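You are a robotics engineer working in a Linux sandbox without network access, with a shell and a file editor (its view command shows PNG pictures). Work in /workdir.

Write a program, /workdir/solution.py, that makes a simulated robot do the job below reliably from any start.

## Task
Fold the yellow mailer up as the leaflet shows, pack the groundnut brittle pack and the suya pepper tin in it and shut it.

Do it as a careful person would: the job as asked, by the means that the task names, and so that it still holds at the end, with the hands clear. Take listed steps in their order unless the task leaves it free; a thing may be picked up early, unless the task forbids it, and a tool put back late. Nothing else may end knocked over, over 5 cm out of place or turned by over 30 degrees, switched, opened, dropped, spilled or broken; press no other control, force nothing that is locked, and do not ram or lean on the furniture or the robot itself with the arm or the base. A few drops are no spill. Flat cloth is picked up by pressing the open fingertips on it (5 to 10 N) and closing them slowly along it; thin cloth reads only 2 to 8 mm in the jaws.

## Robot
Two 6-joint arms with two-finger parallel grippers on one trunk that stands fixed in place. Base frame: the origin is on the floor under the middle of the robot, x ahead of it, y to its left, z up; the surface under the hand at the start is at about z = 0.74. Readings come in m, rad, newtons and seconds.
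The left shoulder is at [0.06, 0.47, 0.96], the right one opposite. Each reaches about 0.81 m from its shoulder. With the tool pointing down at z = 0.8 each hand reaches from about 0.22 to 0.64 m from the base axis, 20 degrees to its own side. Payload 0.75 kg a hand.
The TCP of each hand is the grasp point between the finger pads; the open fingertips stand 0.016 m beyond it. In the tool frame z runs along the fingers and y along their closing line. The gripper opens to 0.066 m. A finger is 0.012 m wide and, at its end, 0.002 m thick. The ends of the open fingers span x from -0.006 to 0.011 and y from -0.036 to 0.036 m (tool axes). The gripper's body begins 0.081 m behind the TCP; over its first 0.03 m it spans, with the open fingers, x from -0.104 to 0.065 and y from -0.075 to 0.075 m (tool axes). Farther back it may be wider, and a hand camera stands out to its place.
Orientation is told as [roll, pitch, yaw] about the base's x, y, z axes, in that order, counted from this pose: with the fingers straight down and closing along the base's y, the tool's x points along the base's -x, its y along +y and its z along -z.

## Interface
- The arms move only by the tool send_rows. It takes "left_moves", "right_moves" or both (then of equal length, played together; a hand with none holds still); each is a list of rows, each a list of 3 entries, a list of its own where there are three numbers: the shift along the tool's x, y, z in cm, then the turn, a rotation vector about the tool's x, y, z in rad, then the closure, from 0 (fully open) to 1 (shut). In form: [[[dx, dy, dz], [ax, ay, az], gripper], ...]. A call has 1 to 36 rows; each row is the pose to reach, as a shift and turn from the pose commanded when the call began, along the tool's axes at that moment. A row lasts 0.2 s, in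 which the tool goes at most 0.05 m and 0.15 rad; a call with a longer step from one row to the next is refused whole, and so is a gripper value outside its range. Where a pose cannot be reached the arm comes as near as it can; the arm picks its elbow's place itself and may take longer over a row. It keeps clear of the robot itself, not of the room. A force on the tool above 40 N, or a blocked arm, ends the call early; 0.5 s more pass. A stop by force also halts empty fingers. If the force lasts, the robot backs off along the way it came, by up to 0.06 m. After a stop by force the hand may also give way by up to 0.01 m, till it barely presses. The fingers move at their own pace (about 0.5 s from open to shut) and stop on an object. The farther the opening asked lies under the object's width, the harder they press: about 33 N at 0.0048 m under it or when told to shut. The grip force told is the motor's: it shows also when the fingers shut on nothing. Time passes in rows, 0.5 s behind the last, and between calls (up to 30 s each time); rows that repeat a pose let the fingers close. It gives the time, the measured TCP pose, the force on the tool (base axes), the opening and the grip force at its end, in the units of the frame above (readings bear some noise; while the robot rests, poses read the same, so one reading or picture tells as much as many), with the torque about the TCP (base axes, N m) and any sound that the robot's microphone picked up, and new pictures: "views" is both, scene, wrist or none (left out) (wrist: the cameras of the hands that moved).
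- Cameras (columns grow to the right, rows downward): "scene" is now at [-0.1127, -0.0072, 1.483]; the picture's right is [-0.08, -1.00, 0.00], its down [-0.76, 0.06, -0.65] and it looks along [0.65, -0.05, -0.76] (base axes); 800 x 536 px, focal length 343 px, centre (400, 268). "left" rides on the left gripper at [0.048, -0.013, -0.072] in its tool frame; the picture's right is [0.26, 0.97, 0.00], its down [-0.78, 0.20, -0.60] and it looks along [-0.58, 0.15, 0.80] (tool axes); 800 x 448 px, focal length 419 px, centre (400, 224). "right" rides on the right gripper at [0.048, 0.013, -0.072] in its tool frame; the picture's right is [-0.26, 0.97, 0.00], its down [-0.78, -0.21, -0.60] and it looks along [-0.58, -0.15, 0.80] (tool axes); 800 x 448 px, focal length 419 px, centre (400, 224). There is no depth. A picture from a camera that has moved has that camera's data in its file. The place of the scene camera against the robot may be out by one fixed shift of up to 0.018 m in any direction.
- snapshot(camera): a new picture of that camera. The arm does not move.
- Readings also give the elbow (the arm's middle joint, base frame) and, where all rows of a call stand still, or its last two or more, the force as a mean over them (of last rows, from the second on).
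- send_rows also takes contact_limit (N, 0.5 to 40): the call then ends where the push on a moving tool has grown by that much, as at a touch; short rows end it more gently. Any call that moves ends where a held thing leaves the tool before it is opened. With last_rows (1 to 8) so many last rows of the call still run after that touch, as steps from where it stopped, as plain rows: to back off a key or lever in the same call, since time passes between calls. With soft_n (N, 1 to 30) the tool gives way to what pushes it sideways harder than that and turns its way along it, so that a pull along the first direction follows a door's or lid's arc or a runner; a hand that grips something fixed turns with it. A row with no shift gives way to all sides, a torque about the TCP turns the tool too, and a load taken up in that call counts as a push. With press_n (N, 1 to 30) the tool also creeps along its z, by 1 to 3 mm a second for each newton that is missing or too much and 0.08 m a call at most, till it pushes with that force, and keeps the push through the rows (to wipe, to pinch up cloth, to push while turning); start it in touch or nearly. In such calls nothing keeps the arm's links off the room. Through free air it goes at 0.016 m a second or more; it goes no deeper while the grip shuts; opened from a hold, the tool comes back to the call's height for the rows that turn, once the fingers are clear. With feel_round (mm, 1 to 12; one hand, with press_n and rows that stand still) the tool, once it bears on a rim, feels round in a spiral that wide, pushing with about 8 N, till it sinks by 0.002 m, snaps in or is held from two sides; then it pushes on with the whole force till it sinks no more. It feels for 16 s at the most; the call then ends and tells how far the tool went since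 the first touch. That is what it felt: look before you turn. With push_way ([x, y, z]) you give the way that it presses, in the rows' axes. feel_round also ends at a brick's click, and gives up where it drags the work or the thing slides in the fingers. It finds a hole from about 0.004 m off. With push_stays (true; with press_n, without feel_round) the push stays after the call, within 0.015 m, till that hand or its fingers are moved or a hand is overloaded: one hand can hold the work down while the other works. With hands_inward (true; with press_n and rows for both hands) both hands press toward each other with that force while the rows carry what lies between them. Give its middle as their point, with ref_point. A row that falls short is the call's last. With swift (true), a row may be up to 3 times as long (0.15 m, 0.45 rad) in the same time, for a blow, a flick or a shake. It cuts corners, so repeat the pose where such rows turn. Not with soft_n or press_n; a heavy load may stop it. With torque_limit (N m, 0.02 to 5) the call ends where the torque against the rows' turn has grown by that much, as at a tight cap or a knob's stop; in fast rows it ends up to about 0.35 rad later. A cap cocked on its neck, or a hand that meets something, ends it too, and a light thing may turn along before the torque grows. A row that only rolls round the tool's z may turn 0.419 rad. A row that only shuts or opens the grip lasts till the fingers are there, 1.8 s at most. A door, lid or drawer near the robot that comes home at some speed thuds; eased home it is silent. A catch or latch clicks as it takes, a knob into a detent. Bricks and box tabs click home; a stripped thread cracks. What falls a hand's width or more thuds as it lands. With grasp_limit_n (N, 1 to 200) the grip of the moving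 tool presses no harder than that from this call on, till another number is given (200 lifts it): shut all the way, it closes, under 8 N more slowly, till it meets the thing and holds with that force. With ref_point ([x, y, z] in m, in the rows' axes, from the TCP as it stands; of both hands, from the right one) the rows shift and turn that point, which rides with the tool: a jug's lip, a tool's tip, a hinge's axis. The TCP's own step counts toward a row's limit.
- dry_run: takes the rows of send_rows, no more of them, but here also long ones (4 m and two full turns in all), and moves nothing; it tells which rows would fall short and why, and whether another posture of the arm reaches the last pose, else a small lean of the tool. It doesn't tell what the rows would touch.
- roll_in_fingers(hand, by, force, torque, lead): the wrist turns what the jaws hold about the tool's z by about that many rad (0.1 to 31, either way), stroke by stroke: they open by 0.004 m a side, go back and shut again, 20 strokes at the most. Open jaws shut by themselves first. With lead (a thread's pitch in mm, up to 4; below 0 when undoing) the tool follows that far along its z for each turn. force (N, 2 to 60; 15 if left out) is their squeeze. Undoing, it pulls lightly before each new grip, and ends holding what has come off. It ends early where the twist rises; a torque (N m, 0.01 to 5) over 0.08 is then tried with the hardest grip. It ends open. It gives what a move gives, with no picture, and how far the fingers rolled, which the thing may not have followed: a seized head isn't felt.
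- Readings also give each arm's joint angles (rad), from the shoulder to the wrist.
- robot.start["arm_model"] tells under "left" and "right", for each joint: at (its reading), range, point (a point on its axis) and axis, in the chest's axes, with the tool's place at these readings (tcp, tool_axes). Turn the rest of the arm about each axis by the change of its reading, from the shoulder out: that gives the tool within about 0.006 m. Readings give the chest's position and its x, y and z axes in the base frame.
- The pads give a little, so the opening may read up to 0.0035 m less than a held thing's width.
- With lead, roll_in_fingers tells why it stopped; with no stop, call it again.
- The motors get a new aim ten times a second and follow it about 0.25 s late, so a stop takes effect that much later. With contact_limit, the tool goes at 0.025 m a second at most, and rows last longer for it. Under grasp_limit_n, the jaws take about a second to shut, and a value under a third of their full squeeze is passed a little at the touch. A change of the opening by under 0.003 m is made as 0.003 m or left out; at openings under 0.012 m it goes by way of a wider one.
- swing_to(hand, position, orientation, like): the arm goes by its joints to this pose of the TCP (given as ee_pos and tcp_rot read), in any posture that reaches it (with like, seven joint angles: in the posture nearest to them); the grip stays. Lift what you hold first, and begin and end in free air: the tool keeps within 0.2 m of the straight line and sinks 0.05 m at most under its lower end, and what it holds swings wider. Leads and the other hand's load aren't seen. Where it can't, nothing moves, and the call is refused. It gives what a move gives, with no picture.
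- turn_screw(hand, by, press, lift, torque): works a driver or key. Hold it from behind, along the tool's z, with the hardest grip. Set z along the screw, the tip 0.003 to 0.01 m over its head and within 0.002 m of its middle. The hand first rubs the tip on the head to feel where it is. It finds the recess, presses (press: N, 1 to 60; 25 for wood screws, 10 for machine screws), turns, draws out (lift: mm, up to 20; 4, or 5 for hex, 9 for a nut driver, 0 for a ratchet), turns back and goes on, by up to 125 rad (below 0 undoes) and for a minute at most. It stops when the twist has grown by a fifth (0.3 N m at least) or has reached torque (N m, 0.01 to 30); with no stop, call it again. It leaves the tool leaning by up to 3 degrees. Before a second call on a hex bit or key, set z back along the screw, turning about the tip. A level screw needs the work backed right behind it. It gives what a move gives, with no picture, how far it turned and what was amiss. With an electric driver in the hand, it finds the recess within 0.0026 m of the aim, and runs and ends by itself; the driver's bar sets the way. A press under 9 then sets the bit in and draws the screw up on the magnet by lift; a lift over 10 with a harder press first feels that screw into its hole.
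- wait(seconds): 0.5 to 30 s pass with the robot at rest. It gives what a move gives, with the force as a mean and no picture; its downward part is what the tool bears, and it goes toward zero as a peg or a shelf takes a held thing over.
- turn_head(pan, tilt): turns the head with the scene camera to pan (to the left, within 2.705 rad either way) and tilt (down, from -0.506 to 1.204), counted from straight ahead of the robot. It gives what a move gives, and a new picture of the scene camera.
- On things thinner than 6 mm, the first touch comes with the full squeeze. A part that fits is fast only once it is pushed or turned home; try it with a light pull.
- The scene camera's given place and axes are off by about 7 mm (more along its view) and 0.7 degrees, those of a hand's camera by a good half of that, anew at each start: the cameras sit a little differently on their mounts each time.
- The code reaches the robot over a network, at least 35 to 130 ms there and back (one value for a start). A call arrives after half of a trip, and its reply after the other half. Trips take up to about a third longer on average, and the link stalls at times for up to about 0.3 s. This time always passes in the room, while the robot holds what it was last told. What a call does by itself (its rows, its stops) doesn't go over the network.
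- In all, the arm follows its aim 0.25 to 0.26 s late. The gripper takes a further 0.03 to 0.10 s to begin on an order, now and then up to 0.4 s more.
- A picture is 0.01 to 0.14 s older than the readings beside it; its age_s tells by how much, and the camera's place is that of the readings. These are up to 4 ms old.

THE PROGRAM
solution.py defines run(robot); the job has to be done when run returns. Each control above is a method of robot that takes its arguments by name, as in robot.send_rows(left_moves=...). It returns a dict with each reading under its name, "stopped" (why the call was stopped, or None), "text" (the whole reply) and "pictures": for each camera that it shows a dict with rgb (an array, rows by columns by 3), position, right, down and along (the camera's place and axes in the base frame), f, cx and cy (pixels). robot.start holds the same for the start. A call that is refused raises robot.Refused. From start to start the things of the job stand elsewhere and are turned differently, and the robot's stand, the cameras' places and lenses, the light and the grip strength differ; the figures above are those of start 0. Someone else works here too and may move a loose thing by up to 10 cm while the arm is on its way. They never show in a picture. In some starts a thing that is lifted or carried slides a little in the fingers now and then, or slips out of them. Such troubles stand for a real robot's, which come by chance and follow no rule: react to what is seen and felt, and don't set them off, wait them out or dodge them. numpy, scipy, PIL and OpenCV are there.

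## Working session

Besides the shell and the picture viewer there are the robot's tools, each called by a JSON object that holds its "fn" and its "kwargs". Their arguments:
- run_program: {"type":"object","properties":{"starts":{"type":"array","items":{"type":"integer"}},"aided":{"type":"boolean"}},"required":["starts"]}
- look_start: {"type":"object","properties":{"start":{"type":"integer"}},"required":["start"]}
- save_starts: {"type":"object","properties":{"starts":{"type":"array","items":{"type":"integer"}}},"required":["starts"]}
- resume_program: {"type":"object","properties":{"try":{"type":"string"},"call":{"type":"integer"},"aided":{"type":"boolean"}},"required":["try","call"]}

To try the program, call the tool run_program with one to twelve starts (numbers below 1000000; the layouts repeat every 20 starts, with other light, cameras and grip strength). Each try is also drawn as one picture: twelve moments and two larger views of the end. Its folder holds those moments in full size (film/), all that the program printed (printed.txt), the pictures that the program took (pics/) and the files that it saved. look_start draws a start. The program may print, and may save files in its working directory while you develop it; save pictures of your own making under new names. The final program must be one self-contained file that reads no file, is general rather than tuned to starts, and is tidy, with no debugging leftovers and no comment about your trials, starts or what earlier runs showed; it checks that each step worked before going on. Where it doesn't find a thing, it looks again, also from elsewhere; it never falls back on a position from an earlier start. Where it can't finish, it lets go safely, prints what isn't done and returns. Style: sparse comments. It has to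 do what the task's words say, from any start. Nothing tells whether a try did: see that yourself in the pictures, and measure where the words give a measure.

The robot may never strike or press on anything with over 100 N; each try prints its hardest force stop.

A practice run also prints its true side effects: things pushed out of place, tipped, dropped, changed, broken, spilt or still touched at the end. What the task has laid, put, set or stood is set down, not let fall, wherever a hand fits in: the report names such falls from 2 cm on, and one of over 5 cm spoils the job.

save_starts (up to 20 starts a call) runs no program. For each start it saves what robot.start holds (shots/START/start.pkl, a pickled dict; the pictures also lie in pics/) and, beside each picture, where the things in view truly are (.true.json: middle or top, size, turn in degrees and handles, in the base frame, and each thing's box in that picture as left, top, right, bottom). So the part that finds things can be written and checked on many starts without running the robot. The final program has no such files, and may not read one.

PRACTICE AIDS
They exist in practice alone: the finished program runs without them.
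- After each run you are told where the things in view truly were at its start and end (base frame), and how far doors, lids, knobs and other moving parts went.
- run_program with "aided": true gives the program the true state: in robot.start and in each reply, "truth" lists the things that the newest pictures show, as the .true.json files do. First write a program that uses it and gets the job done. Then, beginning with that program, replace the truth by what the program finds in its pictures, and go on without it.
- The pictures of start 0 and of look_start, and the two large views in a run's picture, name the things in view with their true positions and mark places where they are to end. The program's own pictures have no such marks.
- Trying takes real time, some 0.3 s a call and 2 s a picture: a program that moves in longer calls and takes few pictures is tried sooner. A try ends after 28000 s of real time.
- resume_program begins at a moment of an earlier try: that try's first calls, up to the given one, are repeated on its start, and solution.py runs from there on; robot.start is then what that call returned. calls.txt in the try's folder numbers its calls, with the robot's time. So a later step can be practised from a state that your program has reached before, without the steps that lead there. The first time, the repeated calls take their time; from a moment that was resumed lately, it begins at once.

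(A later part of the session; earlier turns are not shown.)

View /workdir/ends110.png

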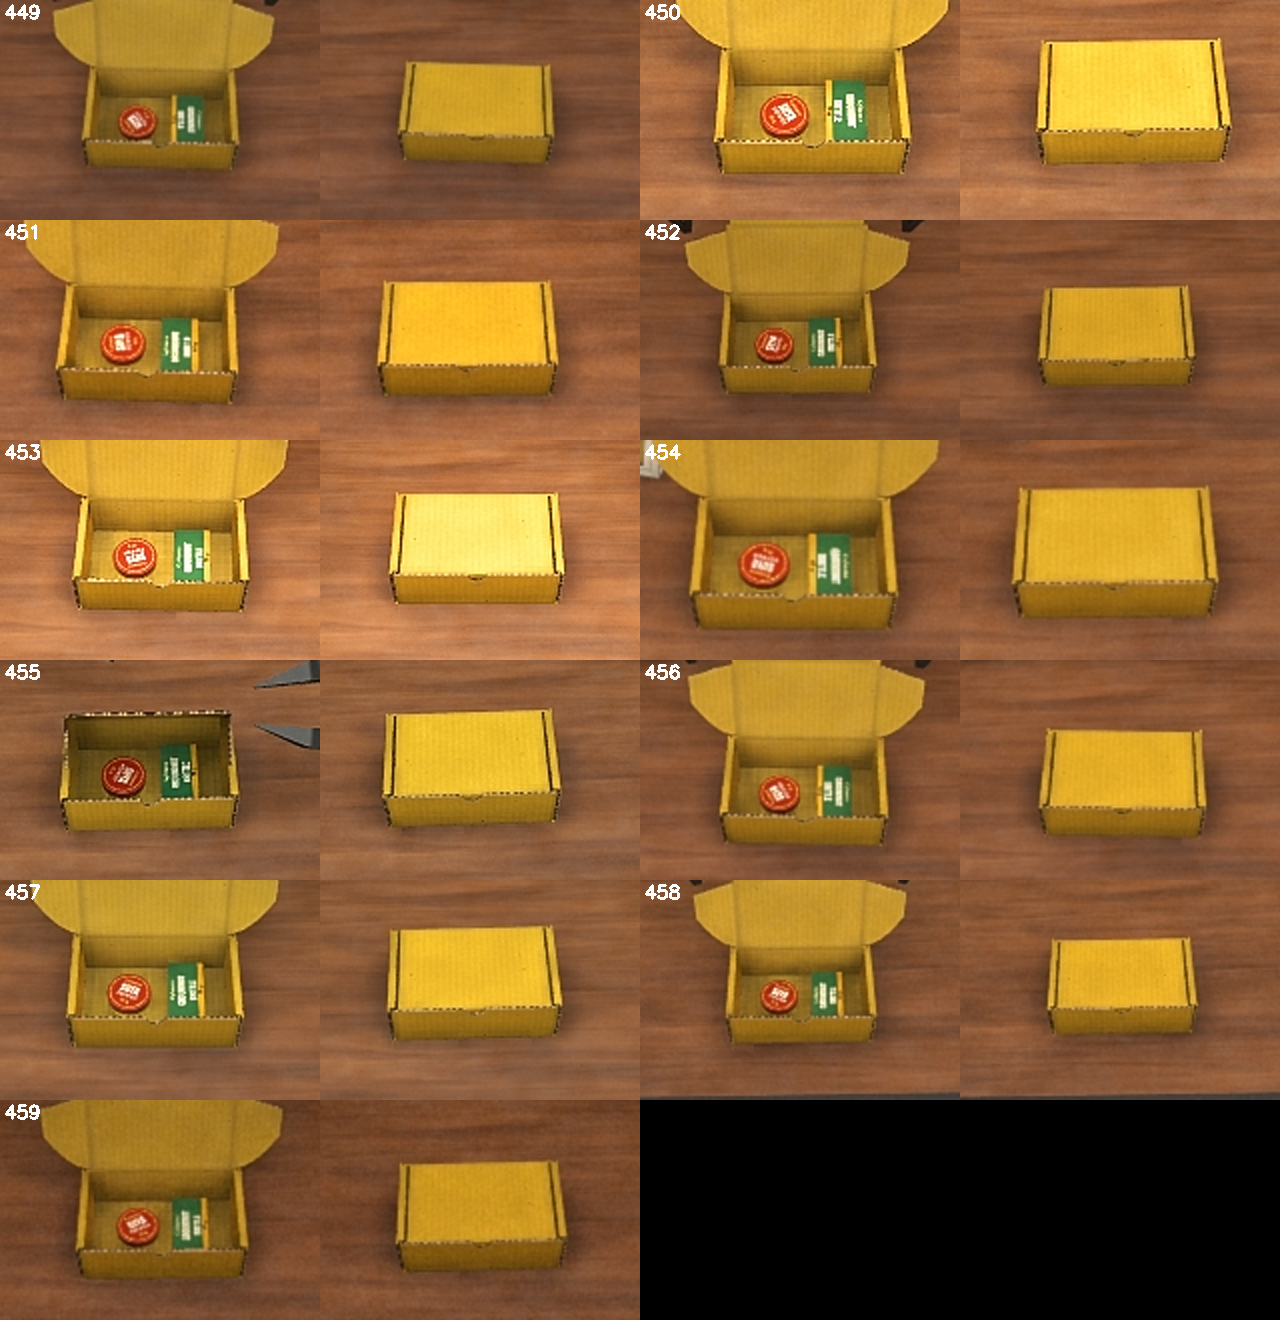

